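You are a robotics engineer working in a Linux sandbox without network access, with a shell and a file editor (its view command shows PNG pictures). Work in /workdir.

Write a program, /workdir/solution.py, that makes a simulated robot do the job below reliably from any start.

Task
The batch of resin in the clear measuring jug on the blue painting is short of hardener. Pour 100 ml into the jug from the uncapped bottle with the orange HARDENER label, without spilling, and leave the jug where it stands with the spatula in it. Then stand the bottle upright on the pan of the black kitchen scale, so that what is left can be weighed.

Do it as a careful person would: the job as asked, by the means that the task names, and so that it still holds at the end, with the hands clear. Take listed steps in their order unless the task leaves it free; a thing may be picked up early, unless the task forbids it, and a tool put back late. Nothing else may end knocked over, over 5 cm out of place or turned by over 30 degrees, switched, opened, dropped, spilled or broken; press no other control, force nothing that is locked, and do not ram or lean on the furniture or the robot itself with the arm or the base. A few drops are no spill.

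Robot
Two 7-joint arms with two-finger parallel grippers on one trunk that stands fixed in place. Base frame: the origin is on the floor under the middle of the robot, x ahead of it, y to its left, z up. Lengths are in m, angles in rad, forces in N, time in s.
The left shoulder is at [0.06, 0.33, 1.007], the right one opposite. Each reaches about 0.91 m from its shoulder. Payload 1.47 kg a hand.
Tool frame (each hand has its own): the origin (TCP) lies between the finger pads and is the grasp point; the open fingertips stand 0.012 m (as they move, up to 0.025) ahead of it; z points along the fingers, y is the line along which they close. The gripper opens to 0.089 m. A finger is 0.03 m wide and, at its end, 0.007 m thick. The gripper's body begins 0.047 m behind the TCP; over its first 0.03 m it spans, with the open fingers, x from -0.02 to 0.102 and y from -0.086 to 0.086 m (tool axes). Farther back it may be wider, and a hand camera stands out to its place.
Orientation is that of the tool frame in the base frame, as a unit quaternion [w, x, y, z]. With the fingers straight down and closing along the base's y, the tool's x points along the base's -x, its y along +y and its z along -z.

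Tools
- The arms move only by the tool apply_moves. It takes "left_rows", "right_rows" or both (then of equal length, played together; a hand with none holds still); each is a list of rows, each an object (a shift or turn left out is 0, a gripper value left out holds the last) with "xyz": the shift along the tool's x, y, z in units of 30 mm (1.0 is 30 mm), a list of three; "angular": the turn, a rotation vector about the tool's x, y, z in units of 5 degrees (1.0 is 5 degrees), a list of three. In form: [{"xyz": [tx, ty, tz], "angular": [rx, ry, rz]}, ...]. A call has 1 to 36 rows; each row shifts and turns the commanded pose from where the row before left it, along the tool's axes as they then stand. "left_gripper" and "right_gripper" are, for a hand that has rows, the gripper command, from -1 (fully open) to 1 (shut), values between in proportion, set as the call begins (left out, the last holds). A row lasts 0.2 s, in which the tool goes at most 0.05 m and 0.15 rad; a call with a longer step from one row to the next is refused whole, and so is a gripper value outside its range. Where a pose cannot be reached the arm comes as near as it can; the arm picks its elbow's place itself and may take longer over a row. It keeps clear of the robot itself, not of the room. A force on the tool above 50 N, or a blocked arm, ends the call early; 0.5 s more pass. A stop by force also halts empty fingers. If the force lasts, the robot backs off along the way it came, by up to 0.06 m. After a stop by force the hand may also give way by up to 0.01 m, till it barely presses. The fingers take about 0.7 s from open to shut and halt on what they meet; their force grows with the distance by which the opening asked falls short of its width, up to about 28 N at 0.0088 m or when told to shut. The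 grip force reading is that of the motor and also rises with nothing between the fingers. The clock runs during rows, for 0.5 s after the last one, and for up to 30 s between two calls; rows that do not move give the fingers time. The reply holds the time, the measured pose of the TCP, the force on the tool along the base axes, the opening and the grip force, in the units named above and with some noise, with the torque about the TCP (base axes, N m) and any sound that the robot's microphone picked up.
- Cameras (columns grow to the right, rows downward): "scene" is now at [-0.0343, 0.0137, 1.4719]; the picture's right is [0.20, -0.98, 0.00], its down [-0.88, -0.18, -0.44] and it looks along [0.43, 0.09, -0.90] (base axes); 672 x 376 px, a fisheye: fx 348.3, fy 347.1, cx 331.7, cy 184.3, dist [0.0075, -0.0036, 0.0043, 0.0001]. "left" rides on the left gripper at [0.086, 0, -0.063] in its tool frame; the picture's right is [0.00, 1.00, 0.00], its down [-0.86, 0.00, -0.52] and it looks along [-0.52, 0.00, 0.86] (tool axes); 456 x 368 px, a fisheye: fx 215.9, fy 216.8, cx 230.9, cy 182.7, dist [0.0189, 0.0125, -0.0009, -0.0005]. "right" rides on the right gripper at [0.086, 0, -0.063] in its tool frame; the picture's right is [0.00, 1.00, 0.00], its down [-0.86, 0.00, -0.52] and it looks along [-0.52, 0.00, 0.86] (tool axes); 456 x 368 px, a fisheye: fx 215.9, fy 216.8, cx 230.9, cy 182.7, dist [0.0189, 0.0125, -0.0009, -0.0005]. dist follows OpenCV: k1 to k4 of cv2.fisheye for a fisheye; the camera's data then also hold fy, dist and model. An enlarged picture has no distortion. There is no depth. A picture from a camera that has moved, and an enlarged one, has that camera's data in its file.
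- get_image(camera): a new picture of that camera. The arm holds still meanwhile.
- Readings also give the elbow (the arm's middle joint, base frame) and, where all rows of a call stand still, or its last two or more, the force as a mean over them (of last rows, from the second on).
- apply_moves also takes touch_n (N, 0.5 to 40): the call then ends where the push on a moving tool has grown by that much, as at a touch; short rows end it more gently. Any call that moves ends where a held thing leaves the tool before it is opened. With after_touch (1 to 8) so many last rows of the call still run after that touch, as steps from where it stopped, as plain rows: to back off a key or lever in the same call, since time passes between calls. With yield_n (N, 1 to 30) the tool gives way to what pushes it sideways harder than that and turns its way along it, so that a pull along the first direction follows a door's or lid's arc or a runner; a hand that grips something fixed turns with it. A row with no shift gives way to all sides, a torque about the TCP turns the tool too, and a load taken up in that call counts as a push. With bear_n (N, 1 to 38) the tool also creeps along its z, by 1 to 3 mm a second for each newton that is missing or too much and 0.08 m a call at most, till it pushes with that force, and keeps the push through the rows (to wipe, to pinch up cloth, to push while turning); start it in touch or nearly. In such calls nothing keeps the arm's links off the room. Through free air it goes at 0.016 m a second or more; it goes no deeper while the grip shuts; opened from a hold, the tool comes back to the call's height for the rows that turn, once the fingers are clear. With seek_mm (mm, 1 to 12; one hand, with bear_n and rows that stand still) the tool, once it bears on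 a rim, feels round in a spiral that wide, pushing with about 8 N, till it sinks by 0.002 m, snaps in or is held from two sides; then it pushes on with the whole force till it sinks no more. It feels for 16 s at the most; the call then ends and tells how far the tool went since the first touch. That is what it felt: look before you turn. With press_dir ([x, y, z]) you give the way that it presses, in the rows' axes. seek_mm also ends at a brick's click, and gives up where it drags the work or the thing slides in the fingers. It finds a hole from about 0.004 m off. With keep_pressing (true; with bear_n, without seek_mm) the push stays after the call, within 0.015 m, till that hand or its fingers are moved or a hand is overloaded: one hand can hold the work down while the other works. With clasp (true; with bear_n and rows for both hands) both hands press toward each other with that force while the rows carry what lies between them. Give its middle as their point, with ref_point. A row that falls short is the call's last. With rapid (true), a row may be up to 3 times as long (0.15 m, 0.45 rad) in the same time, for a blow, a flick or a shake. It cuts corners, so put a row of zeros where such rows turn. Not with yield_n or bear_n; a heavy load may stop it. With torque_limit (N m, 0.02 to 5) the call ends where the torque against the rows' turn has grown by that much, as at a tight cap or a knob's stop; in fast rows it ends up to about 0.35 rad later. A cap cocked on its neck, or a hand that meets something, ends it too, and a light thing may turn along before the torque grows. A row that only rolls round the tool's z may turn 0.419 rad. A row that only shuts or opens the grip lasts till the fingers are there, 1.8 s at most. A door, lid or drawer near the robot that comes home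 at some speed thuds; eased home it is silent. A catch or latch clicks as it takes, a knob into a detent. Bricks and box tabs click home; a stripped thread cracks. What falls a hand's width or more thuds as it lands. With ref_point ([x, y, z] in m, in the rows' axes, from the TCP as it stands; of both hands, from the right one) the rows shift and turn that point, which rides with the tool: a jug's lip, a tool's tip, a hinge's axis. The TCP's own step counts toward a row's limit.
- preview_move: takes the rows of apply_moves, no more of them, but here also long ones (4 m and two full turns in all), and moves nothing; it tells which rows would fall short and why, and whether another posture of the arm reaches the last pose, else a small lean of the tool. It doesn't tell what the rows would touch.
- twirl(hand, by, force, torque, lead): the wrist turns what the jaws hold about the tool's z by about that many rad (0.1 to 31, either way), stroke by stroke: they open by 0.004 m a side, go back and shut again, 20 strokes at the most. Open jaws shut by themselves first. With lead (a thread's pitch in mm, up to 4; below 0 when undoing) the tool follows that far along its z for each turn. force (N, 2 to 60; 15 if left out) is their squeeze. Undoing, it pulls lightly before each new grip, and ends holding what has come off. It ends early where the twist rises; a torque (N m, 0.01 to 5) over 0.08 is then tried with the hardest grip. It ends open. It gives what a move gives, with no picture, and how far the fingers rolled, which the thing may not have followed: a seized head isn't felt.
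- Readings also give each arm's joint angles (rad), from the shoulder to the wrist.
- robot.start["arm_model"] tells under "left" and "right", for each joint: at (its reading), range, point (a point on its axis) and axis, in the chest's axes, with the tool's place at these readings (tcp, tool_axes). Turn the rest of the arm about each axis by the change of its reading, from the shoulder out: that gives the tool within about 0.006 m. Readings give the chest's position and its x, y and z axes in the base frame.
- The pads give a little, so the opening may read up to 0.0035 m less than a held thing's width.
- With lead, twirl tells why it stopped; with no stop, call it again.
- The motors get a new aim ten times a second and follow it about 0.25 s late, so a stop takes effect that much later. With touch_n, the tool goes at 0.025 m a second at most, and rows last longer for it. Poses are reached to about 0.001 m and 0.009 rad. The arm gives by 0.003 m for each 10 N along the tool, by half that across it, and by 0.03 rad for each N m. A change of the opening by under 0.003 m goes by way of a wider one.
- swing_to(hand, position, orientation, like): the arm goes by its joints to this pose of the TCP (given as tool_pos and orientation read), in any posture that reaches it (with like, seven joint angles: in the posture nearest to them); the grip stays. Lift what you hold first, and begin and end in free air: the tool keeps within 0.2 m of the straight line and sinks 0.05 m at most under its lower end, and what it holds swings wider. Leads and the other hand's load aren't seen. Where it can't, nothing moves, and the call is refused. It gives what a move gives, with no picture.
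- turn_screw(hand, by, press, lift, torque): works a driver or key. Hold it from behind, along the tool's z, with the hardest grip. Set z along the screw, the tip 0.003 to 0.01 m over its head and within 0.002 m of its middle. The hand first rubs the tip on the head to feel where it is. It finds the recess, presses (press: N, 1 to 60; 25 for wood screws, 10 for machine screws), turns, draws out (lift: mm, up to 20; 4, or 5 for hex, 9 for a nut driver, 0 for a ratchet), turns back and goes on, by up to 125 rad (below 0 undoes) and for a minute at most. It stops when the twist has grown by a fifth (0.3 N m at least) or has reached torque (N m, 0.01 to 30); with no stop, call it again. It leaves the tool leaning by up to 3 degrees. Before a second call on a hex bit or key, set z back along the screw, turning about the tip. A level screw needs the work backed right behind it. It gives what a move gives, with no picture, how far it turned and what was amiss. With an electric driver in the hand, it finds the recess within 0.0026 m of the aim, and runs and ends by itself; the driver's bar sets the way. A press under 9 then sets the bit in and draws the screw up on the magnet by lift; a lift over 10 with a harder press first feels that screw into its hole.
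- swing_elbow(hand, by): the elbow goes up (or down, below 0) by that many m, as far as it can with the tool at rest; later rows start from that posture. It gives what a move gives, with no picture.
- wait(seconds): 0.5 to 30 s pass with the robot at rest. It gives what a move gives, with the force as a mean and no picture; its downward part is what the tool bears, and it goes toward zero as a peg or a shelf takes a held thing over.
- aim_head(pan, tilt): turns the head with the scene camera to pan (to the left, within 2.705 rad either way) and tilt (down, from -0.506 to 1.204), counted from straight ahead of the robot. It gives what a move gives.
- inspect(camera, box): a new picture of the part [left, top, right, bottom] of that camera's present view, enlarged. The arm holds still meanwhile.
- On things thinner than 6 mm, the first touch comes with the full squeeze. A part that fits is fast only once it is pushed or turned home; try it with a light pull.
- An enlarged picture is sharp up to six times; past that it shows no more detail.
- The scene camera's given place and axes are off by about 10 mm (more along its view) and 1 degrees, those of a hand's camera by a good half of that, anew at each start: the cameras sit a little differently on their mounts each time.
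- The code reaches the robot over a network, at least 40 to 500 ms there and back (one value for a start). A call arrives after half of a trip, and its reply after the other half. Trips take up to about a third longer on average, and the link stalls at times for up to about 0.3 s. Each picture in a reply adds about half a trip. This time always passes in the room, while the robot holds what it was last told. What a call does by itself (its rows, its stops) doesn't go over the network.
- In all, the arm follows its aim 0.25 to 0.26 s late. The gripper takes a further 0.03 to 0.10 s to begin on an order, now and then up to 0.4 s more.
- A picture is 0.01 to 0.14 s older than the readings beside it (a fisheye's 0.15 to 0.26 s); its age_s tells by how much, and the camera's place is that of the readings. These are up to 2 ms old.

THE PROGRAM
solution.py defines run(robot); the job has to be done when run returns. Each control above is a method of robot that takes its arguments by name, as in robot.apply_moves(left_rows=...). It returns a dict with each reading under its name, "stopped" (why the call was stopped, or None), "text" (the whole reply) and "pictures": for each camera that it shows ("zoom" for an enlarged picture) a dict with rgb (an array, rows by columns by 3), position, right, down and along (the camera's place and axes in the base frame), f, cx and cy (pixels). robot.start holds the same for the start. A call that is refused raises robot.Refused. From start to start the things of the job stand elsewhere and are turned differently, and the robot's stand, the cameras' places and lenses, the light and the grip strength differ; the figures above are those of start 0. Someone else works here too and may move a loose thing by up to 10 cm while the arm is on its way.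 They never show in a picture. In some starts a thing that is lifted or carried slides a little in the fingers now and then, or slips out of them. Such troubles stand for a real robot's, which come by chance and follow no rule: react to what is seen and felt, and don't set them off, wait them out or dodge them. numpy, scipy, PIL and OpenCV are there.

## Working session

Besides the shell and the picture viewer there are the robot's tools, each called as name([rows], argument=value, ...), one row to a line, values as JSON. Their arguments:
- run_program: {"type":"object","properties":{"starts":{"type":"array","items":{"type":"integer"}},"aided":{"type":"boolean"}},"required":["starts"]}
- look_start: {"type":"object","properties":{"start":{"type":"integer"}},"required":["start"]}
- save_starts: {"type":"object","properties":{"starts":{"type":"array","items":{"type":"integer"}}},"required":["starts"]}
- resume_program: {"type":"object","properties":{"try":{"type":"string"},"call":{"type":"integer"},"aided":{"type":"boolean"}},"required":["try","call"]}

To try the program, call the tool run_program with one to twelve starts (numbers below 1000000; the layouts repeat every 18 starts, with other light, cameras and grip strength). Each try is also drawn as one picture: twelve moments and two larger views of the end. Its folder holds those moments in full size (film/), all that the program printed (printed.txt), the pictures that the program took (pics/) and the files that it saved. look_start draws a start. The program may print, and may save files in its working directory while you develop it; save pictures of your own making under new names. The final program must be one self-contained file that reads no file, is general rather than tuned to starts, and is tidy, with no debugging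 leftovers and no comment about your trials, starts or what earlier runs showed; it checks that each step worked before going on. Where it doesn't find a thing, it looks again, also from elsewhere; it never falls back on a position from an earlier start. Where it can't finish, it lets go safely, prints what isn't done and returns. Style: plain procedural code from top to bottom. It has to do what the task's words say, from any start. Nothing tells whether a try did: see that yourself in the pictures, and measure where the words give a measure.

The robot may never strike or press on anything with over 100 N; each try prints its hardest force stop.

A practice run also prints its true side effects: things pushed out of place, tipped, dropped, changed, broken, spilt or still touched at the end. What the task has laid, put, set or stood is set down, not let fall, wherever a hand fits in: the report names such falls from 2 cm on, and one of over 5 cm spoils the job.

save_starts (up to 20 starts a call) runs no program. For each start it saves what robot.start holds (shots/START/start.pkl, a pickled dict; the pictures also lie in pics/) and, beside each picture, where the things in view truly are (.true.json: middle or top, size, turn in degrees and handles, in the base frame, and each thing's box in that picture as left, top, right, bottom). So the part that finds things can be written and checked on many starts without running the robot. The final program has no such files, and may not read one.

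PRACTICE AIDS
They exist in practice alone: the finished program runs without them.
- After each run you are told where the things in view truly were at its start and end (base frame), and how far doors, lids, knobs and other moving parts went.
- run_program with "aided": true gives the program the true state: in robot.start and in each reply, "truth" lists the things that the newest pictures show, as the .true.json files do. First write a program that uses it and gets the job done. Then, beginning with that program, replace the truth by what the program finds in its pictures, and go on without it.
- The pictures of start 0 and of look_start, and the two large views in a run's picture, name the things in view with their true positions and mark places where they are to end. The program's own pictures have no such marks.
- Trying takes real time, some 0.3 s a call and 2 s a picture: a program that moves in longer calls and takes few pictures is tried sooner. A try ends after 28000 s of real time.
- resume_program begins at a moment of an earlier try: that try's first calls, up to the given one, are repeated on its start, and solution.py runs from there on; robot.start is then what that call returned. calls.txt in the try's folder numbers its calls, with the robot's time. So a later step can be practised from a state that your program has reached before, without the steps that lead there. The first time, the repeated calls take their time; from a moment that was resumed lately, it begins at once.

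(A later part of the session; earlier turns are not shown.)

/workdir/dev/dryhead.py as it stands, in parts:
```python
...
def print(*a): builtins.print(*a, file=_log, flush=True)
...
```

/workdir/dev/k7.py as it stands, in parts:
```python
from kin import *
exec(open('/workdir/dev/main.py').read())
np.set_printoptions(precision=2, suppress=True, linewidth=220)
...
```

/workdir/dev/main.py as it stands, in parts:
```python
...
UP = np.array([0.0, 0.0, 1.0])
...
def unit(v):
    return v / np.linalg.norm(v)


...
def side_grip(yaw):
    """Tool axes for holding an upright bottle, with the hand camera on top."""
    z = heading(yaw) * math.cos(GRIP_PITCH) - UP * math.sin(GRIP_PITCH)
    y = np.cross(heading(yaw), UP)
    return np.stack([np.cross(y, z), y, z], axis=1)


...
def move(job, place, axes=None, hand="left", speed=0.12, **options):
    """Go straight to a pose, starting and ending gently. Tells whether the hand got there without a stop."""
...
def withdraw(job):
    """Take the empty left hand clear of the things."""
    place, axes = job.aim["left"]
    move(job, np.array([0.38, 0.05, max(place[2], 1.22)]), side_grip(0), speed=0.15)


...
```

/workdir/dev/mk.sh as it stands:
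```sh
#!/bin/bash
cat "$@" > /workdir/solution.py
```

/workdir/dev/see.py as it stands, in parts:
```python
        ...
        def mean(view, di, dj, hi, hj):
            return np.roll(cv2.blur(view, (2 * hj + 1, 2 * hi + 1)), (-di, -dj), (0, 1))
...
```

run_program(starts=[12,14,17,2,10,7], aided=true)

```text
start 12: the program ran to its end; ended at 166 s after 54 calls; force stops 0; side effects: none; picture: runs/029_start12/film.png
truly, at the start (base frame, m): hardener bottle middle [0.596, 0.105, 0.951], turned -121.0 degrees; measuring jug middle [0.541, 0.441, 1.009], turned -90.0 degrees; kitchen scale pan top [0.538, -0.27, 0.878], turned -90.0 degrees; mixing cup middle [0.45, -0.1, 0.906], turned -90.0 degrees
truly, at the end (base frame, m): hardener bottle middle [0.596, 0.105, 0.951], turned -121.0 degrees; measuring jug middle [0.541, 0.441, 1.009], turned -90.0 degrees; kitchen scale pan top [0.538, -0.27, 0.878], turned -90.0 degrees; lid middle [0.52, -0.45, 1.038], turned -115.0 degrees; mixing cup middle [0.45, -0.1, 0.906], turned -90.0 degrees; notched spreader middle [0.471, 0.054, 0.861], turned -98.0 degrees; stand cup middle [0.449, 0.227, 0.89], turned -70.0 degrees; resin bottle middle [0.52, -0.45, 0.951], turned -115.0 degrees; mixing cup middle [0.67, 0.0, 0.906], turned -90.0 degrees; lid middle [0.42, -0.4, 0.868], turned -90.0 degrees; silicone spatula middle [0.576, 0.412, 1.048], turned -106.0 degrees
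truly, parts that move: fourth drawer slides from 0 (shut) to 360 (open) mm: 0 at the start, 0 to 0 on the way, 0 at the end; alcohol spray bottle trigger turns from 0 (shut) to 20 (open) degrees: -0 at the start, -0 to -0 on the way, -0 at the end; dial turns from 0 (shut) to 355 (open) degrees: 0 at the start, 0 to 0 on the way, 0 at the end; fifth drawer slides from 0 (shut) to 360 (open) mm: 0 at the start, 0 to 0 on the way, 0 at the end

start 14: the program ran to its end; ended at 196 s after 55 calls; force stops 0; side effects: none; picture: runs/029_start14/film.png
truly, at the start (base frame, m): hardener bottle middle [0.543, -0.224, 0.951], turned 31.0 degrees; measuring jug middle [0.491, 0.341, 1.009], turned -90.0 degrees; kitchen scale pan top [0.488, -0.37, 0.878], turned -90.0 degrees; mixing cup middle [0.4, -0.2, 0.906], turned -90.0 degrees; stand cup middle [0.399, 0.127, 0.89], turned -70.0 degrees; silicone spatula middle [0.526, 0.312, 1.048], turned -106.0 degrees; lid middle [0.47, -0.55, 1.038], turned -115.0 degrees; notched spreader middle [0.421, -0.046, 0.861], turned -98.0 degrees
truly, at the end (base frame, m): hardener bottle middle [0.543, -0.224, 0.951], turned 31.0 degrees; measuring jug middle [0.491, 0.341, 1.009], turned -90.0 degrees; kitchen scale pan top [0.488, -0.37, 0.878], turned -90.0 degrees; stand cup middle [0.399, 0.127, 0.89], turned -70.0 degrees; lid middle [0.47, -0.55, 1.038], turned -115.0 degrees; silicone spatula middle [0.526, 0.312, 1.048], turned -106.0 degrees; notched spreader middle [0.421, -0.046, 0.861], turned -98.0 degrees; mixing cup middle [0.4, -0.2, 0.906], turned -90.0 degrees; stand cup middle [0.615, 0.145, 0.89], turned -10.0 degrees; mixing cup middle [0.655, 0.023, 0.906], turned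 -90.0 degrees; resin bottle middle [0.47, -0.55, 0.951], turned -115.0 degrees; mixing cup middle [0.62, -0.1, 0.906], turned -90.0 degrees; kitchen scale tare button middle [0.384, -0.425, 0.879], slid to -0.0 (shut 0.0, open 0.002); lid middle [0.37, -0.5, 0.868], turned -90.0 degrees
truly, parts that move: kitchen scale tare button slides from 0 (shut) to 2 (open) mm: -0 at the start, -0 to -0 on the way, -0 at the end; fourth drawer slides from 0 (shut) to 360 (open) mm: 0 at the start, 0 to 0 on the way, 0 at the end; dial turns from 0 (shut) to 355 (open) degrees: 0 at the start, 0 to 0 on the way, 0 at the end; alcohol spray bottle trigger turns from 0 (shut) to 20 (open) degrees: -0 at the start, -0 to -0 on the way, -0 at the end; fifth drawer slides from 0 (shut) to 360 (open) mm: 0 at the start, 0 to 0 on the way, 0 at the end

start 17: the program ran to its end; ended at 157 s after 53 calls; force stops 0; side effects: none; picture: runs/029_start17/film.png
truly, at the start (base frame, m): hardener bottle middle [0.461, 0.109, 0.951], turned 90.0 degrees; measuring jug middle [0.441, 0.441, 1.009], turned -89.0 degrees; kitchen scale pan top [0.438, -0.27, 0.878], turned -90.0 degrees; lid middle [0.42, -0.45, 1.038], turned -115.0 degrees; silicone spatula middle [0.476, 0.412, 1.048], turned -106.0 degrees; resin bottle middle [0.42, -0.45, 0.951], turned -115.0 degrees; stand cup middle [0.349, 0.227, 0.89], turned -70.0 degrees; kitchen scale tare button middle [0.334, -0.325, 0.879], slid to -0.0 (shut 0.0, open 0.002); lid middle [0.32, -0.4, 0.868], turned -90.0 degrees; kitchen scale middle [0.42, -0.27, 0.869], turned -90.0 degrees
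truly, at the end (base frame, m): hardener bottle middle [0.461, 0.109, 0.951], turned 90.0 degrees; measuring jug middle [0.441, 0.441, 1.009], turned -89.0 degrees; kitchen scale pan top [0.438, -0.27, 0.878], turned -90.0 degrees; lid middle [0.42, -0.45, 1.038], turned -115.0 degrees; mixing cup middle [0.35, -0.1, 0.906], turned -90.0 degrees; notched spreader middle [0.371, 0.054, 0.861], turned -98.0 degrees; stand cup middle [0.349, 0.227, 0.89], turned -70.0 degrees; mixing cup middle [0.57, 0.0, 0.906], turned -90.0 degrees; resin bottle middle [0.42, -0.45, 0.951], turned -115.0 degrees; mixing cup middle [0.605, 0.123, 0.906], turned -90.0 degrees; silicone spatula middle [0.476, 0.412, 1.048], turned -106.0 degrees; lid middle [0.32, -0.4, 0.868], turned -90.0 degrees; stand cup middle [0.565, 0.245, 0.89], turned -10.0 degrees; kitchen scale tare button middle [0.334, -0.325, 0.879], slid to -0.0 (shut 0.0, open 0.002)
truly, parts that move: kitchen scale tare button slides from 0 (shut) to 2 (open) mm: -0 at the start, -0 to -0 on the way, -0 at the end; fourth drawer slides from 0 (shut) to 360 (open) mm: 0 at the start, 0 to 0 on the way, 0 at the end; alcohol spray bottle trigger turns from 0 (shut) to 20 (open) degrees: -0 at the start, -0 to -0 on the way, -0 at the end; dial turns from 0 (shut) to 355 (open) degrees: 0 at the start, 0 to 0 on the way, 0 at the end; fifth drawer slides from 0 (shut) to 360 (open) mm: 0 at the start, 0 to 0 on the way, 0 at the end

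start 2: the program ran to its end; ended at 176 s after 55 calls; force stops 0; side effects: none; picture: runs/029_start2/film.png
truly, at the start (base frame, m): hardener bottle middle [0.577, -0.136, 0.951], turned 97.0 degrees; measuring jug middle [0.541, 0.391, 1.009], turned -90.0 degrees; kitchen scale pan top [0.538, -0.32, 0.878], turned -90.0 degrees; mixing cup middle [0.45, -0.15, 0.906], turned -90.0 degrees; stand cup middle [0.449, 0.177, 0.89], turned -70.0 degrees
truly, at the end (base frame, m): hardener bottle middle [0.577, -0.136, 0.951], turned 97.0 degrees; measuring jug middle [0.541, 0.391, 1.009], turned -90.0 degrees; kitchen scale pan top [0.538, -0.32, 0.878], turned -90.0 degrees; stand cup middle [0.449, 0.177, 0.89], turned -70.0 degrees; lid middle [0.52, -0.5, 1.038], turned -115.0 degrees; notched spreader middle [0.471, 0.004, 0.861], turned -98.0 degrees; mixing cup middle [0.45, -0.15, 0.906], turned -90.0 degrees; silicone spatula middle [0.576, 0.362, 1.048], turned -106.0 degrees; resin bottle middle [0.52, -0.5, 0.951], turned -115.0 degrees; mixing cup middle [0.67, -0.05, 0.906], turned -90.0 degrees; kitchen scale tare button middle [0.434, -0.375, 0.879], slid to -0.0 (shut 0.0, open 0.002); lid middle [0.42, -0.45, 0.868], turned -90.0 degrees
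truly, parts that move: kitchen scale tare button slides from 0 (shut) to 2 (open) mm: -0 at the start, -0 to -0 on the way, -0 at the end; fourth drawer slides from 0 (shut) to 360 (open) mm: 0 at the start, 0 to 0 on the way, 0 at the end; alcohol spray bottle trigger turns from 0 (shut) to 20 (open) degrees: -0 at the start, -0 to -0 on the way, -0 at the end; dial turns from 0 (shut) to 355 (open) degrees: 0 at the start, 0 to 0 on the way, 0 at the end; fifth drawer slides from 0 (shut) to 360 (open) mm: 0 at the start, 0 to 0 on the way, 0 at the end

start 10: the program ran to its end; ended at 163 s after 54 calls; force stops 0; side effects: none; picture: runs/029_start10/film.png
truly, at the start (base frame, m): hardener bottle middle [0.569, 0.019, 0.951], turned 163.0 degrees; measuring jug middle [0.541, 0.441, 1.009], turned -90.0 degrees; kitchen scale pan top [0.538, -0.27, 0.878], turned -90.0 degrees; mixing cup middle [0.45, -0.1, 0.906], turned -90.0 degrees
truly, at the end (base frame, m): hardener bottle middle [0.569, 0.019, 0.951], turned 163.0 degrees; measuring jug middle [0.541, 0.441, 1.009], turned -90.0 degrees; kitchen scale pan top [0.538, -0.27, 0.878], turned -90.0 degrees; lid middle [0.52, -0.45, 1.038], turned -115.0 degrees; mixing cup middle [0.45, -0.1, 0.906], turned -90.0 degrees; notched spreader middle [0.471, 0.054, 0.861], turned -98.0 degrees; stand cup middle [0.449, 0.227, 0.89], turned -70.0 degrees; mixing cup middle [0.67, 0.0, 0.906], turned -90.0 degrees; resin bottle middle [0.52, -0.45, 0.951], turned -115.0 degrees; lid middle [0.42, -0.4, 0.868], turned -90.0 degrees; silicone spatula middle [0.576, 0.412, 1.048], turned -106.0 degrees
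truly, parts that move: fourth drawer slides from 0 (shut) to 360 (open) mm: 0 at the start, 0 to 0 on the way, 0 at the end; kitchen scale tare button slides from 0 (shut) to 2 (open) mm: -0 at the start, -0 to -0 on the way, -0 at the end; alcohol spray bottle trigger turns from 0 (shut) to 20 (open) degrees: -0 at the start, -0 to -0 on the way, -0 at the end; dial turns from 0 (shut) to 355 (open) degrees: 0 at the start, 0 to 0 on the way, 0 at the end; fifth drawer slides from 0 (shut) to 360 (open) mm: 0 at the start, 0 to 0 on the way, 0 at the end

start 7: the program ran to its end; ended at 164 s after 55 calls; force stops 0; side effects: none; picture: runs/029_start7/film.png
truly, at the start (base frame, m): hardener bottle middle [0.553, 0.055, 0.951], turned -101.0 degrees; measuring jug middle [0.491, 0.391, 1.009], turned -89.0 degrees; kitchen scale pan top [0.488, -0.32, 0.878], turned -90.0 degrees; silicone spatula middle [0.526, 0.362, 1.048], turned -106.0 degrees; stand cup middle [0.399, 0.177, 0.89], turned -70.0 degrees; mixing cup middle [0.4, -0.15, 0.906], turned -90.0 degrees
truly, at the end (base frame, m): hardener bottle middle [0.553, 0.055, 0.951], turned -101.0 degrees; measuring jug middle [0.491, 0.391, 1.009], turned -89.0 degrees; kitchen scale pan top [0.488, -0.32, 0.878], turned -90.0 degrees; lid middle [0.47, -0.5, 1.038], turned -115.0 degrees; stand cup middle [0.399, 0.177, 0.89], turned -70.0 degrees; notched spreader middle [0.421, 0.004, 0.861], turned -98.0 degrees; mixing cup middle [0.4, -0.15, 0.906], turned -90.0 degrees; silicone spatula middle [0.526, 0.362, 1.048], turned -106.0 degrees; mixing cup middle [0.62, -0.05, 0.906], turned -90.0 degrees; resin bottle middle [0.47, -0.5, 0.951], turned -115.0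 degrees; mixing cup middle [0.655, 0.073, 0.906], turned -90.0 degrees; kitchen scale tare button middle [0.384, -0.375, 0.879], slid to -0.0 (shut 0.0, open 0.002); lid middle [0.37, -0.45, 0.868], turned -90.0 degrees
truly, parts that move: kitchen scale tare button slides from 0 (shut) to 2 (open) mm: -0 at the start, -0 to -0 on the way, -0 at the end; fourth drawer slides from 0 (shut) to 360 (open) mm: 0 at the start, 0 to 0 on the way, 0 at the end; alcohol spray bottle trigger turns from 0 (shut) to 20 (open) degrees: -0 at the start, -0 to -0 on the way, -0 at the end; dial turns from 0 (shut) to 355 (open) degrees: 0 at the start, 0 to 0 on the way, 0 at the end; fifth drawer slides from 0 (shut) to 360 (open) mm: 0 at the start, 0 to 0 on the way, 0 at the end
```

```bash
cd /workdir/runs; for r in 029_*; do echo "== $r"; cat $r/log.txt; done
```

```text
== 029_start10
swing 0.8,-0.4,0.0/0.72 | grasp 0.5,0.1,0.1/0.42 | beside 0.7,-0.8,-0.3/0.53 | ready 1.2,-1.7,-1.1/0.47 | peak 1.2,-1.7,-1.3/0.32 | e0.4 -0.01 | up 1.3,-1.0,-0.6/0.96 | home 1.5,0.2,-1.0/0.26 | grasp 1.6,0.2,-1.1/0.25 | beside 1.3,-1.1,-0.6/0.99 | ready 1.2,-1.7,-1.1/0.50 | peak 1.2,-1.7,-1.3/0.26 | e1.7 0.03 | up 1.3,-1.0,-0.6/0.94 | pan 1.5,0.7,-0.8/-0.08 | [0.12 0.11 1.2 ] | end 3.0,1.0,-2.4/0.71
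== 029_start12
swing 0.6,-0.5,0.0/0.72 | grasp 0.3,0.1,0.1/0.42 | beside 0.7,-0.8,-0.3/0.50 | ready 1.2,-1.7,-1.2/0.47 | peak 1.2,-1.7,-1.3/0.31 | e1.0 -0.22 | up 1.3,-1.0,-0.6/0.95 | home 1.5,0.1,-1.1/0.33 | grasp 1.5,0.2,-1.1/0.29 | beside 1.3,-1.0,-0.6/0.97 | ready 1.2,-1.7,-1.1/0.49 | peak 1.2,-1.7,-1.3/0.27 | e2.0 0.03 | up 1.3,-1.0,-0.6/0.94 | pan 1.4,0.7,-0.7/-0.06 | [0.12 0.12 1.2 ] | end 2.9,1.1,-2.4/0.72
== 029_start14
swing 1.0,0.0,-0.0/0.55 | grasp 0.9,0.5,-0.1/0.22 | beside 0.8,-0.8,-0.1/0.68 | ready 1.3,-1.7,-1.0/0.57 | peak 1.3,-1.7,-1.2/0.35 | e0.8 -0.09 | up 1.4,-0.9,-0.4/1.09 | home 1.6,0.7,-0.9/-0.16 | grasp 1.6,0.7,-0.9/-0.16 | beside 1.5,-0.9,-0.4/1.11 | ready 1.3,-1.7,-1.0/0.58 | peak 1.3,-1.7,-1.2/0.31 | e2.8 -0.10 | up 1.4,-0.9,-0.4/1.05 | pan 1.3,0.8,-0.5/0.03 | [0.14 0.09 1.17] | end 1.9,-0.7,-0.5/1.57
== 029_start17
swing 1.1,-0.8,0.0/1.17 | grasp 0.8,-0.3,-0.1/0.63 | beside 1.0,-1.2,-0.2/0.98 | ready 0.8,-1.8,-1.0/0.54 | peak 0.8,-1.8,-1.1/0.40 | e0.5 -0.14 | up 1.0,-1.2,-0.2/0.95 | home 0.7,-0.3,-0.1/0.61 | grasp 0.7,-0.3,-0.0/0.60 | beside 0.9,-1.2,-0.2/0.94 | ready 0.8,-1.8,-1.0/0.53 | peak 0.8,-1.8,-1.2/0.37 | e1.9 -0.25 | up 1.0,-1.2,-0.2/0.95 | pan 1.1,0.4,-0.2/0.21 | [0.13 0.18 1.25] | end 1.1,-0.6,-0.0/1.16
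== 029_start2
swing 0.8,-0.1,0.0/0.58 | grasp 0.7,0.4,-0.0/0.30 | beside 0.7,-0.7,-0.2/0.52 | ready 1.3,-1.7,-1.1/0.51 | peak 1.3,-1.7,-1.3/0.29 | e0.8 -0.13 | up 1.4,-0.9,-0.6/1.01 | home 1.6,0.7,-1.1/-0.20 | grasp 1.7,0.7,-1.1/-0.21 | beside 1.5,-1.0,-0.6/1.04 | ready 1.3,-1.7,-1.1/0.51 | peak 1.3,-1.7,-1.3/0.25 | e1.7 -0.01 | up 1.4,-0.9,-0.6/1.00 | pan 1.3,0.8,-0.6/0.01 | [0.15 0.1  1.18] | end 2.9,1.1,-2.3/0.73
== 029_start7
swing 0.7,-0.5,0.0/0.77 | grasp 0.5,0.0,0.1/0.43 | beside 0.7,-0.9,-0.1/0.69 | ready 1.1,-1.7,-1.0/0.50 | peak 1.1,-1.7,-1.2/0.25 | e0.8 -0.18 | up 1.2,-1.0,-0.4/1.02 | home 1.2,-0.0,-0.7/0.45 | grasp 1.3,0.0,-0.7/0.43 | beside 1.3,-1.0,-0.4/1.02 | ready 1.1,-1.7,-1.1/0.49 | peak 1.1,-1.7,-1.2/0.21 | e2.1 -0.38 | up 1.3,-1.0,-0.4/1.02 | pan 1.5,0.7,-0.7/-0.04 | [0.12 0.11 1.2 ] | end 1.8,-0.7,-0.4/1.48
```

```bash
cd /workdir; python3 - <<'E'
p='/workdir/dev/main.py'; s=open(p).read()
def rep(a,b):
    global s
    assert s.count(a)==1,(a,s.count(a)); s=s.replace(a,b)
rep('''    """Take the empty left hand clear of the things."""
    place, axes = job.aim["left"]
    move(job, np.array([0.38, 0.05, max(place[2], 1.22)]), side_grip(0), speed=0.15)
''','''    """Take the empty left hand well clear of the things."""
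    place, axes = job.aim["left"]
    move(job, place - 0.05 * unit(axes[:, 2] * [1, 1, 0]) + 0.12 * UP)
''')
open(p,'w').write(s)
E
cp dev/main.py dev/main_v9.py; sh dev/mk.sh dev/main.py dev/spy.py dev/fault2.py
```

```text
(no output)
```

run_program(starts=[55,48,50,71], aided=true)

```text
start 55: the program ran to its end; ended at 651 s after 196 calls; force stops 0; side effects: none; picture: runs/030_start55/film.png
truly, at the start (base frame, m): hardener bottle middle [0.515, -0.123, 0.951], turned 72.0 degrees; measuring jug middle [0.491, 0.341, 1.009], turned -89.0 degrees; kitchen scale pan top [0.488, -0.37, 0.878], turned -90.0 degrees; mixing cup middle [0.4, -0.2, 0.906], turned -90.0 degrees; silicone spatula middle [0.526, 0.312, 1.048], turned -106.0 degrees; stand cup middle [0.399, 0.127, 0.89], turned -70.0 degrees; lid middle [0.47, -0.55, 1.038], turned -115.0 degrees
truly, at the end (base frame, m): hardener bottle middle [0.496, -0.373, 0.969], turned 61.0 degrees; measuring jug middle [0.491, 0.341, 1.009], turned -89.0 degrees; kitchen scale pan top [0.488, -0.37, 0.878], turned -90.0 degrees; lid middle [0.47, -0.55, 1.038], turned -115.0 degrees; mixing cup middle [0.4, -0.2, 0.906], turned -90.0 degrees; kitchen scale middle [0.47, -0.37, 0.869], turned -90.0 degrees; kitchen scale tare button middle [0.384, -0.425, 0.879], slid to -0.0 (shut 0.0, open 0.002); resin bottle middle [0.47, -0.55, 0.951], turned -115.0 degrees; lid middle [0.37, -0.5, 0.868], turned -90.0 degrees; mixing cup middle [0.62, -0.1, 0.906], turned -90.0 degrees; notched spreader middle [0.421, -0.046, 0.861], turned -98.0 degrees; microfibre cloth middle [0.664, -0.228, 0.863], its own corners [[0.603, -0.162, 0.863], [0.601, -0.283, 0.866], [0.721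, -0.292, 0.863], [0.723, -0.171, 0.863]], 100% lying open
truly, parts that move: kitchen scale tare button slides from 0 (shut) to 2 (open) mm: -0 at the start, -0 to -0 on the way, -0 at the end; fourth drawer slides from 0 (shut) to 360 (open) mm: 0 at the start, 0 to 0 on the way, 0 at the end; heat gun switch slides from 0 (shut) to 12 (open) mm: 0 at the start, 0 to 0 on the way, 0 at the end; alcohol spray bottle trigger turns from 0 (shut) to 20 (open) degrees: -0 at the start, -0 to -0 on the way, -0 at the end; dial turns from 0 (shut) to 355 (open) degrees: 0 at the start, 0 to 0 on the way, 0 at the end; fifth drawer slides from 0 (shut) to 360 (open) mm: 0 at the start, 0 to 0 on the way, 0 at the end

start 48: the program ran to its end; ended at 686 s after 149 calls; force stops 0; side effects: none; picture: runs/030_start48/film.png
truly, at the start (base frame, m): hardener bottle middle [0.596, 0.105, 0.951], turned -121.0 degrees; measuring jug middle [0.541, 0.441, 1.009], turned -90.0 degrees; kitchen scale pan top [0.538, -0.27, 0.878], turned -90.0 degrees; mixing cup middle [0.45, -0.1, 0.906], turned -90.0 degrees
truly, at the end (base frame, m): hardener bottle middle [0.547, -0.274, 0.969], turned -169.0 degrees; measuring jug middle [0.541, 0.441, 1.009], turned -90.0 degrees; kitchen scale pan top [0.538, -0.27, 0.878], turned -90.0 degrees; lid middle [0.52, -0.45, 1.038], turned -115.0 degrees; mixing cup middle [0.45, -0.1, 0.906], turned -90.0 degrees; kitchen scale middle [0.52, -0.27, 0.869], turned -90.0 degrees; kitchen scale tare button middle [0.434, -0.325, 0.879], slid to -0.0 (shut 0.0, open 0.002); resin bottle middle [0.52, -0.45, 0.951], turned -115.0 degrees; lid middle [0.42, -0.4, 0.868], turned -90.0 degrees; mixing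 cup middle [0.67, 0.0, 0.906], turned -90.0 degrees; notched spreader middle [0.471, 0.054, 0.861], turned -98.0 degrees; microfibre cloth middle [0.714, -0.128, 0.863], its own corners [[0.653, -0.063, 0.863], [0.651, -0.183, 0.866], [0.771, -0.192, 0.863], [0.773, -0.071, 0.863]], 100% lying open
truly, parts that move: fourth drawer slides from 0 (shut) to 360 (open) mm: 0 at the start, 0 to 0 on the way, 0 at the end; alcohol spray bottle trigger turns from 0 (shut) to 20 (open) degrees: -0 at the start, -0 to -0 on the way, -0 at the end; heat gun switch slides from 0 (shut) to 12 (open) mm: 0 at the start, 0 to 0 on the way, 0 at the end; kitchen scale tare button slides from 0 (shut) to 2 (open) mm: -0 at the start, -0 to -0 on the way, -0 at the end; dial turns from 0 (shut) to 355 (open) degrees: 0 at the start, 0 to 0 on the way, 0 at the end; fifth drawer slides from 0 (shut) to 360 (open) mm: 0 at the start, 0 to 0 on the way, 0 at the end

start 50: the program ran to its end; ended at 591 s after 136 calls; force stops 0; side effects: none; picture: runs/030_start50/film.png
truly, at the start (base frame, m): hardener bottle middle [0.543, -0.224, 0.951], turned 31.0 degrees; measuring jug middle [0.491, 0.341, 1.009], turned -90.0 degrees; kitchen scale pan top [0.488, -0.37, 0.878], turned -90.0 degrees; silicone spatula middle [0.526, 0.312, 1.048], turned -106.0 degrees; stand cup middle [0.399, 0.127, 0.89], turned -70.0 degrees; mixing cup middle [0.4, -0.2, 0.906], turned -90.0 degrees
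truly, at the end (base frame, m): hardener bottle middle [0.479, -0.379, 0.969], turned 20.0 degrees; measuring jug middle [0.491, 0.341, 1.009], turned -90.0 degrees; kitchen scale pan top [0.488, -0.37, 0.878], turned -90.0 degrees; lid middle [0.47, -0.55, 1.038], turned -115.0 degrees; mixing cup middle [0.4, -0.2, 0.906], turned -90.0 degrees; kitchen scale middle [0.47, -0.37, 0.869], turned -90.0 degrees; kitchen scale tare button middle [0.384, -0.425, 0.879], slid to -0.0 (shut 0.0, open 0.002); resin bottle middle [0.47, -0.55, 0.951], turned -115.0 degrees; lid middle [0.37, -0.5, 0.868], turned -90.0 degrees; mixing cup middle [0.62, -0.1, 0.906], turned -90.0 degrees; notched spreader middle [0.421, -0.046, 0.861], turned -98.0 degrees; microfibre cloth middle [0.664, -0.228, 0.863], its own corners [[0.603, -0.163, 0.863], [0.601, -0.283, 0.866], [0.721, -0.292, 0.863], [0.723, -0.171, 0.863]], 100% lying open
truly, parts that move: kitchen scale tare button slides from 0 (shut) to 2 (open) mm: -0 at the start, -0 to -0 on the way, -0 at the end; heat gun switch slides from 0 (shut) to 12 (open) mm: 0 at the start, 0 to 0 on the way, 0 at the end; fourth drawer slides from 0 (shut) to 360 (open) mm: 0 at the start, 0 to 0 on the way, 0 at the end; alcohol spray bottle trigger turns from 0 (shut) to 20 (open) degrees: -0 at the start, -0 to -0 on the way, -0 at the end; dial turns from 0 (shut) to 355 (open) degrees: 0 at the start, 0 to 0 on the way, 0 at the end; fifth drawer slides from 0 (shut) to 360 (open) mm: 0 at the start, 0 to 0 on the way, 0 at the end

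start 71: the program ran to its end; ended at 717 s after 190 calls; force stops 0; side effects: none; picture: runs/030_start71/film.png
truly, at the start (base frame, m): hardener bottle middle [0.461, 0.109, 0.951], turned 90.0 degrees; measuring jug middle [0.441, 0.441, 1.009], turned -89.0 degrees; kitchen scale pan top [0.438, -0.27, 0.878], turned -90.0 degrees; lid middle [0.42, -0.45, 1.038], turned -115.0 degrees; resin bottle middle [0.42, -0.45, 0.951], turned -115.0 degrees; silicone spatula middle [0.476, 0.412, 1.048], turned -106.0 degrees; stand cup middle [0.349, 0.227, 0.89], turned -70.0 degrees; kitchen scale tare button middle [0.334, -0.325, 0.879], slid to -0.0 (shut 0.0, open 0.002); lid middle [0.32, -0.4, 0.868], turned -90.0 degrees; kitchen scale middle [0.42, -0.27, 0.869], turned -90.0 degrees
truly, at the end (base frame, m): hardener bottle middle [0.442, -0.287, 0.969], turned 33.0 degrees; measuring jug middle [0.441, 0.441, 1.009], turned -89.0 degrees; kitchen scale pan top [0.438, -0.27, 0.878], turned -90.0 degrees; lid middle [0.42, -0.45, 1.038], turned -115.0 degrees; mixing cup middle [0.35, -0.1, 0.906], turned -90.0 degrees; kitchen scale middle [0.42, -0.27, 0.869], turned -90.0 degrees; kitchen scale tare button middle [0.334, -0.325, 0.879], slid to -0.0 (shut 0.0, open 0.002); resin bottle middle [0.42, -0.45, 0.951], turned -115.0 degrees; lid middle [0.32, -0.4, 0.868], turned -90.0 degrees; mixing cup middle [0.57, 0.0, 0.906], turned -90.0 degrees; notched spreader middle [0.371, 0.054, 0.861], turned -98.0 degrees; microfibre cloth middle [0.614, -0.128, 0.863], its own corners [[0.553, -0.062, 0.863], [0.551, -0.183, 0.866], [0.671, -0.192, 0.863], [0.673, -0.071, 0.863]], 100% lying open
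truly, parts that move: kitchen scale tare button slides from 0 (shut) to 2 (open) mm: -0 at the start, -0 to -0 on the way, -0 at the end; fourth drawer slides from 0 (shut) to 360 (open) mm: 0 at the start, 0 to 0 on the way, 0 at the end; alcohol spray bottle trigger turns from 0 (shut) to 20 (open) degrees: -0 at the start, -0 to -0 on the way, -0 at the end; heat gun switch slides from 0 (shut) to 12 (open) mm: 0 at the start, 0 to 0 on the way, 0 at the end; dial turns from 0 (shut) to 355 (open) degrees: 0 at the start, 0 to 0 on the way, 0 at the end; fifth drawer slides from 0 (shut) to 360 (open) mm: 0 at the start, 0 to 0 on the way, 0 at the end
```

```bash
cd /workdir/runs; for r in 030_start55 030_start48; do echo "== $r"; cut -c1-170 $r/log.txt | grep -v "^  held 0.[3-9]" ; done; for r in 030_start50 030_start71; do echo "== $r"; cut -c1-170 $r/log.txt | grep -v "^  held\|^  ring\|^  rim\|^  weigh\|^  shift"; done; cd ..; cat dev/disp.py; python3 dev/disp.py 030
```

```text
== 030_start55
  shift left [-1.8 -0.6  4.8]
  shift right [ 2.1 -4.2  1.8]
  ring 0.61 [ 511. -120. 1037.] err [-3.5  3.3 10.3] 11.0
  rim 0.26 [ 344.  343. 1100.] err [-148.8   19.5   20.5] 12.5
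  rim 0.3 [ 496.  326. 1065.] err [  2.8   2.3 -14.2] 15.4
  rim 0.46 [ 492.  326. 1077.] err [-0.8  2.2 -1.8] 18.0
  ring 0.52 [ 517. -124. 1026.] err [ 2.2 -1.3 -1. ] 28.4
  ring 0.62 [ 517. -124. 1027.] err [ 2.2 -1.1  0. ] 30.8
  ring 0.62 [ 516. -124. 1028.] err [ 0.6 -0.9  1.4] 32.5
  rim 0.51 [ 496.  323. 1079.] err [ 3.1 -0.9  0.4] 49.5
  peak 87.33 87.07 [0.3 0.5 0.1] [1.283, -1.684, -1.211, 2.716, -1.866, 0.325, 2.086] 190.8
The view of the jug has changed; looking for it anew.
  rim 0.47 [ 496.  321. 1081.] err [ 3.2 -2.   2.5] 206.3
Tipped to 87.1 degrees: 57 g poured so far.
  peak 87.94 87.89 [-0.6 -1.  -0.8] [1.3, -1.698, -1.208, 2.712, -1.901, 0.335, 2.126] 252.1
The view of the jug has changed; looking for it anew.
  rim 0.48 [ 497.  320. 1082.] err [ 3.7 -3.4  2.7] 267.6
Tipped to 87.9 degrees: 76 g poured so far.
  peak 87.98 87.81 [-1.  -1.7 -0.3] [1.299, -1.679, -1.216, 2.691, -1.873, 0.311, 2.096] 313.1
The view of the jug has changed; looking for it anew.
  rim 0.47 [ 497.  320. 1082.] err [ 3.7 -3.4  2.7] 328.6
Tipped to 87.8 degrees: 95 g poured so far.
  peak 86.18 86.24 [-0.3 -0.8 -1.3] [1.309, -1.712, -1.208, 2.698, -1.841, 0.358, 2.032] 437.9
The view of the jug has changed; looking for it anew.
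  rim 0.46 [ 496.  320. 1082.] err [ 3.1 -3.4  2.7] 453.4
Tipped to 86.2 degrees: 97 g poured so far.
  pan [ 491. -375.  879.] err [ 3.3 -5.   0.9] 565.6
  pan [ 490. -375.  879.] err [ 1.7 -5.2  0.9] 570.0
  pan [ 490. -369.  879.] err [2.  0.8 0.9] 582.3
  STOP apply_moves stopped in row 17 (left hand): the force on the tool changed by as muc 590.3 [-0.6, -0.2, -1.9]
  weigh 2 277.3 592.9
  weigh 2 73.4 596.4
  ring 0.56 [ 501. -379. 1046.] err [ 1.3 -1.4  0.5] 601.1
  pan [ 493. -373.  879.] err [ 4.6 -2.5  0.9] 601.1
  INJECT pan off
The bottle does not stand in the middle of the pan; picking it up again.
  ring 0.5 [ 501. -378. 1049.] err [ 0.6 -0.2  4.4] 603.9
  ring 0.57 [ 501. -379. 1048.] err [ 0.5 -1.1  3.2] 606.0
  ring 0.59 [ 501. -379. 1046.] err [ 1.2 -0.8  1. ] 607.7
  pan [ 491. -371.  879.] err [ 2.6 -0.5  0.9] 621.5
  pan [ 490. -376.  879.] err [ 1.8 -5.5  0.9] 625.8
  pan [ 490. -370.  879.] err [2.1 0.5 0.9] 631.7
  STOP apply_moves stopped in row 17 (left hand): the force on the tool changed by as muc 639.5 [0.5, -0.3, -0.6]
  weigh 2 18.3 642.1
  ring 0.57 [ 496. -374. 1048.] err [ 0.2 -0.9  3.3] 646.8
  pan [ 493. -373.  879.] err [ 4.8 -2.8  0.9] 646.8
Done: about 97 g of hardener poured, and the bottle stands on the scale.
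== 030_start48
  shift left [-3.9  0.9  5.7]
  shift right [-15.6  -6.   12.3]
  ring 0.56 [ 590.   93. 1037.] err [ -6.  -11.8  10.3] 10.5
  rim 0.36 [ 537.  429. 1084.] err [-6.1  5.1  5.4] 11.9
  rim 0.33 [ 542.  425. 1078.] err [-0.5  1.9 -1.4] 14.7
  ring 0.56 [ 598.  106. 1023.] err [ 1.8  0.9 -4.2] 24.4
  ring 0.64 [ 597.  106. 1027.] err [ 0.7  1.4 -0.1] 26.6
  ring 0.65 [ 597.  106. 1027.] err [1.2 1.4 0. ] 28.1
  rim 0.5 [ 542.  424. 1075.] err [-1.2  0.4 -3.8] 43.4
  peak 87.2 87.11 [-0.5 -0.5  0.6] [1.178, -1.707, -1.281, 2.609, -1.211, 0.29, 1.356] 183.0
Tipped to 87.1 degrees: 58 g poured so far.
  peak 87.89 87.91 [-0.2  0.3  0.3] [1.18, -1.71, -1.279, 2.608, -1.204, 0.293, 1.36] 225.8
Tipped to 87.9 degrees: 83 g poured so far.
  peak 87.24 87.12 [-0.4 -0.7  1. ] [1.178, -1.7, -1.278, 2.608, -1.211, 0.29, 1.361] 331.7
Tipped to 87.1 degrees: 91 g poured so far.
  peak 86.58 86.45 [-0.2 -0.4  0.6] [1.178, -1.705, -1.278, 2.608, -1.211, 0.297, 1.349] 437.5
Tipped to 86.5 degrees: 95 g poured so far.
  peak 86.06 86.0 [-0.9 -0.3  1.4] [1.178, -1.705, -1.269, 2.606, -1.208, 0.307, 1.346] 543.3
Tipped to 86.0 degrees: 97 g poured so far.
  pan [ 540. -273.  878.] err [ 2.5 -2.8 -0.5] 652.4
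  pan [ 539. -269.  878.] err [ 0.6  1.5 -0.5] 656.5
  pan [ 542. -269.  878.] err [ 3.6  1.3 -0.5] 667.9
  STOP apply_moves stopped in row 17 (left hand): the force on the tool changed by as muc 675.4 [0.2, -0.2, -0.6]
  weigh 2 -6.1 678.0
  ring 0.6 [ 548. -272. 1047.] err [1.1 2.  2.1] 682.7
  pan [ 542. -266.  878.] err [ 3.8  4.3 -0.5] 682.7
Done: about 97 g of hardener poured, and the bottle stands on the scale.
== 030_start50
  peak 87.16 87.07 [-0.9 -0.4 -0.2] [1.288, -1.698, -1.208, 2.724, -1.888, 0.344, 2.107] 189.4
Tipped to 87.1 degrees: 55 g poured so far.
  peak 88.04 87.81 [-1.6  0.   0.2] [1.283, -1.686, -1.211, 2.723, -1.899, 0.319, 2.129] 232.1
Tipped to 87.8 degrees: 83 g poured so far.
  peak 87.1 87.15 [-0.6 -0.5  0.2] [1.279, -1.665, -1.211, 2.717, -1.89, 0.307, 2.121] 338.1
Tipped to 87.2 degrees: 89 g poured so far.
  peak 86.84 86.95 [-1.1  0.3  0.7] [1.267, -1.644, -1.204, 2.717, -1.88, 0.295, 2.124] 443.9
Tipped to 86.9 degrees: 98 g poured so far.
  pan [ 479. -379.  877.] err [-9.  -8.9 -1.2] 552.9
  pan [ 479. -378.  877.] err [-8.9 -7.7 -1.2] 556.8
  pan [ 479. -378.  877.] err [-8.9 -7.7 -1.2] 568.8
  STOP apply_moves stopped in row 17 (left hand): the force on the tool changed by as muc 576.6 [0.3, 0.0, -2.3]
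  pan [ 479. -375.  877.] err [-8.7 -4.7 -1.2] 587.3
Done: about 98 g of hardener poured, and the bottle stands on the scale.
== 030_start71
The bottle slipped; setting it down to grip it anew.
  STOP apply_moves stopped in row 3 (left hand): the force on the tool changed by as much 44.0 [0.4, 0.0, -3.0]
  peak 87.24 87.24 [-0.6  0.3 -0.9] [0.784, -1.838, -1.169, 2.896, -0.843, 0.408, 1.154] 222.0
Tipped to 87.2 degrees: 64 g poured so far.
  peak 87.58 87.54 [-0.8  0.7 -0.5] [0.787, -1.834, -1.161, 2.89, -0.829, 0.412, 1.154] 266.7
  INJECT slid
The bottle has slid in the fingers; setting it down to grip it anew.
  STOP apply_moves stopped in row 16 (left hand): the force on the tool changed by as muc 323.2 [0.6, -0.3, -2.9]
Tipped to 87.5 degrees: 82 g poured so far.
  peak 87.27 87.2 [ 0.3  0.5 -0.7] [0.768, -1.819, -1.162, 2.902, -0.787, 0.394, 1.112] 437.0
Tipped to 87.2 degrees: 91 g poured so far.
  peak 86.58 86.28 [-0.5  0.3 -0.6] [0.77, -1.824, -1.161, 2.902, -0.799, 0.4, 1.112] 546.3
The view of the jug has changed; looking for it anew.
Tipped to 86.3 degrees: 98 g poured so far.
  pan [ 435. -278.  879.] err [-3.  -7.7  0.6] 676.2
  pan [ 434. -278.  879.] err [-3.5 -8.4  0.6] 680.5
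  pan [ 434. -278.  879.] err [-3.5 -8.4  0.6] 692.4
  STOP apply_moves stopped in row 16 (left hand): the force on the tool changed by as muc 700.5 [-0.1, -0.1, -2.2]
  pan [ 437. -279.  879.] err [-0.5 -8.7  0.6] 711.8
Done: about 98 g of hardener poured, and the bottle stands on the scale.
import sys, glob, os
from PIL import Image, ImageDraw
dirs = sorted(d for r in sys.argv[1:] for d in glob.glob(f'/workdir/runs/{r}_*'))
tiles=[]
for d in dirs:
    z = sorted(glob.glob(d+'/pics/*_zoom.png'))[-1]
    im = Image.open(z).convert('RGB').rotate(180)
    im = im.resize((520,520), Image.LANCZOS)
    ImageDraw.Draw(im).text((5,5), os.path.basename(d), fill=(255,0,0))
    tiles.append(im)
n=3; rows=(len(tiles)+n-1)//n
out=Image.new('RGB',(520*n,520*rows))
for i,t in enumerate(tiles): out.paste(t,((i%n)*520,(i//n)*520))
out.save('/workdir/view/disp.png')
```

View /workdir/view/disp.png

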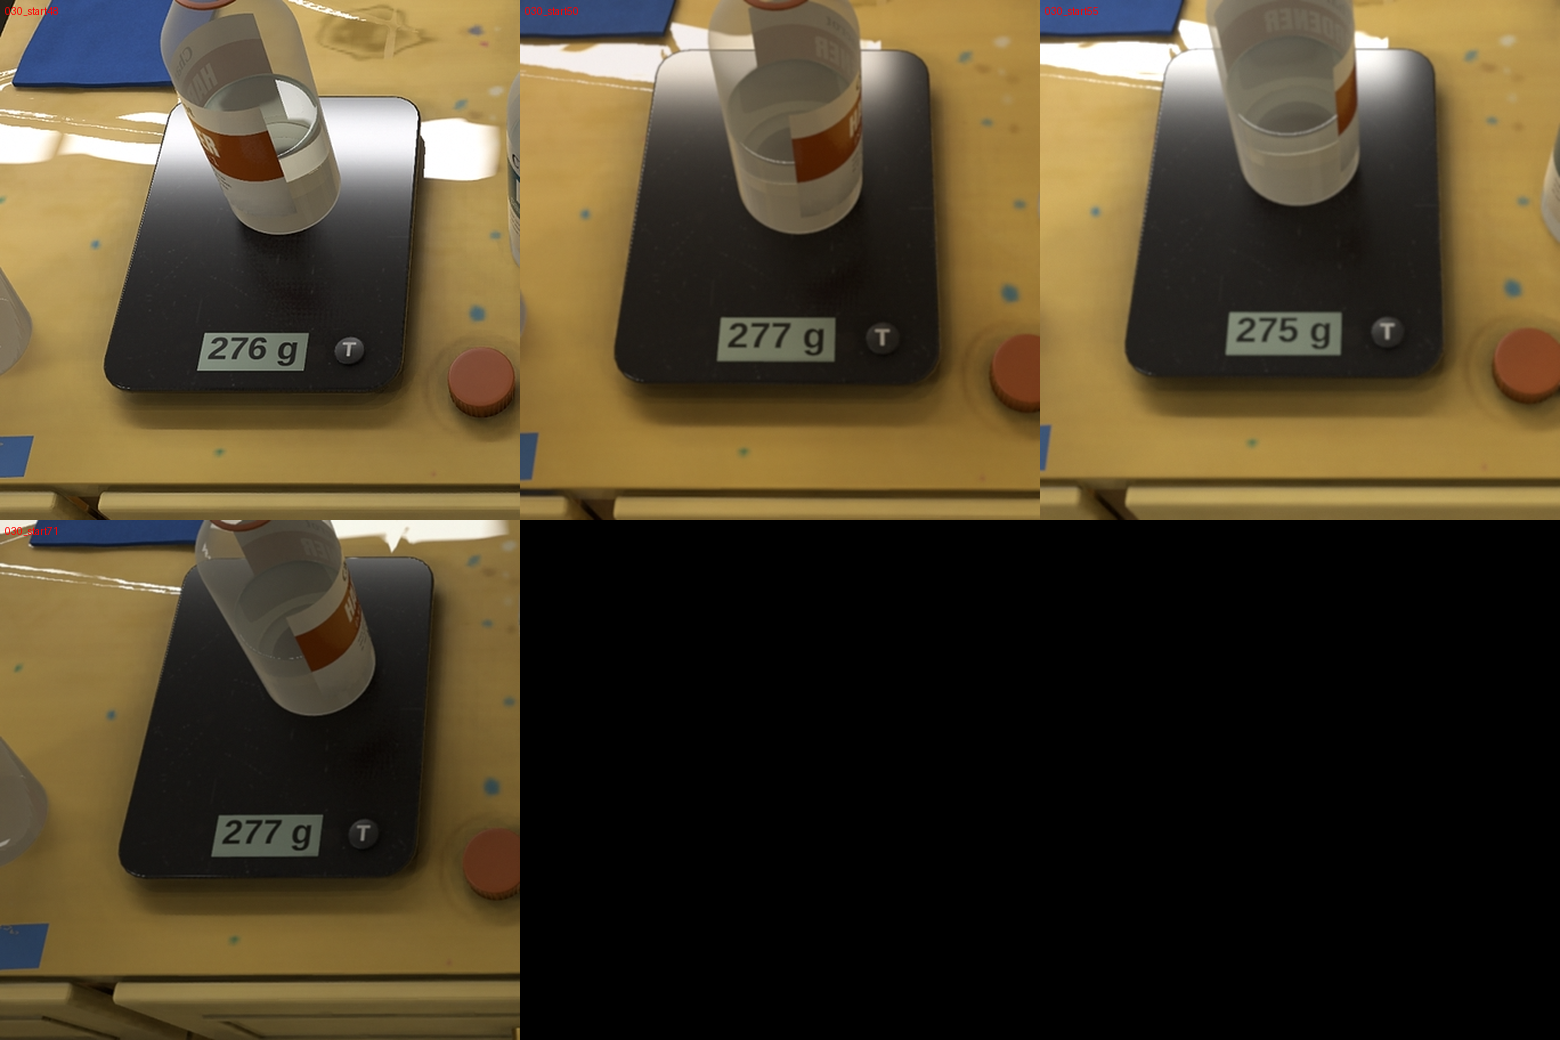

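```bash
cd /workdir; ls runs/030_start55/pics | grep -v json | tr '\n' ' '; grep -n "get_image\|swing_elbow" runs/030_start55/calls.txt | cut -c1-90 | sed -n 14,40p
```

```text
000_left.png 000_right.png 000_scene.png 002_left.png 006_right.png 010_zoom.png 012_left.png 014_left.png 017_left.png 022_left.png 024_left.png 027_left.png 029_left.png 033_left.png 035_left.png 038_left.png 039_left.png 042_left.png 043_left.png 047_left.png 048_left.png 053_left.png 054_left.png 059_left.png 060_left.png 065_left.png 066_left.png 071_left.png 072_left.png 077_left.png 078_left.png 080_left.png 082_left.png 083_left.png 087_left.png 088_left.png 093_left.png 094_left.png 098_left.png 099_left.png 102_left.png 104_left.png 105_left.png 108_left.png 109_left.png 114_left.png 115_left.png 119_left.png 120_left.png 123_left.png 125_left.png 126_left.png 129_left.png 130_left.png 134_left.png 135_left.png 139_left.png 140_left.png 144_left.png 145_left.png 150_left.png 151_left.png 153_left.png 155_left.png 156_left.png 159_left.png 160_left.png 164_left.png 165_left.png 169_left.png 170_left.png 176_right.png 178_right.png 181_left.png 183_right.png 185_left.png 193_left.png 194_zoom.png 196_left.png 199_left.png 201_left.png 203_left.png 206_left.png 208_left.png 210_left.png 212_right.png 214_right.png 216_left.png 218_right.png 220_left.png 227_left.png 228_zoom.png 230_right.png 231_zoom.png 34:34 49.6 s get_image
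35:35 49.9 s get_image
36:36 51.8 s swing_elbow
38:38 59.0 s get_image
39:39 59.3 s get_image
42:42 90.8 s get_image
43:43 91.1 s get_image
46:46 122.6 s get_image
47:47 122.8 s get_image
50:50 154.3 s get_image
51:51 154.6 s get_image
54:54 186.1 s get_image
55:55 186.3 s get_image
59:59 197.7 s get_image
60:60 197.9 s get_image
62:62 205.2 s get_image
64:64 206.5 s get_image
65:65 206.8 s get_image
66:66 208.2 s swing_elbow
68:68 215.5 s get_image
69:69 215.8 s get_image
72:72 247.3 s get_image
73:73 247.5 s get_image
77:77 258.9 s get_image
78:78 259.1 s get_image
80:80 266.4 s get_image
82:82 267.7 s get_image
```

```bash
cd /workdir; cat > dev/p15.py <<'E'
import cv2, numpy as np, sys
from PIL import Image
def L(r,n): return np.array(Image.open(f'/workdir/runs/{r}/pics/{n:03d}_left.png').convert('RGB'))
def diff(a,b):
    sides=[p[:, :p.shape[1]//4].astype(np.float32) for p in (a,b)]
    sh=[np.log(cv2.GaussianBlur(s,(0,0),3)/s.mean(axis=(0,1))+0.2) for s in sides]
    return np.abs(sh[0]-sh[1]).max(axis=2)
rows=[]
for a,b in ((72,78),(94,99),(115,120)):
    A,B=L('030_start55',a),L('030_start55',b); d=diff(A,B); print(a,b,(d>.15).mean(),(d>.3).mean())
    D=np.repeat(np.clip(d*600,0,255).astype(np.uint8)[...,None],3,2); D[d>.15]=[255,0,0]
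    rows.append(np.hstack([A,B,D]))
Image.fromarray(np.vstack(rows)).save('/workdir/view/jv.png')
E
python3 dev/p15.py
```

```text
72 78 0.04416952707856598 0.010011441647597255
94 99 0.07046147978642257 0.013229405034324944
115 120 0.09665808543096872 0.021333905415713197
```

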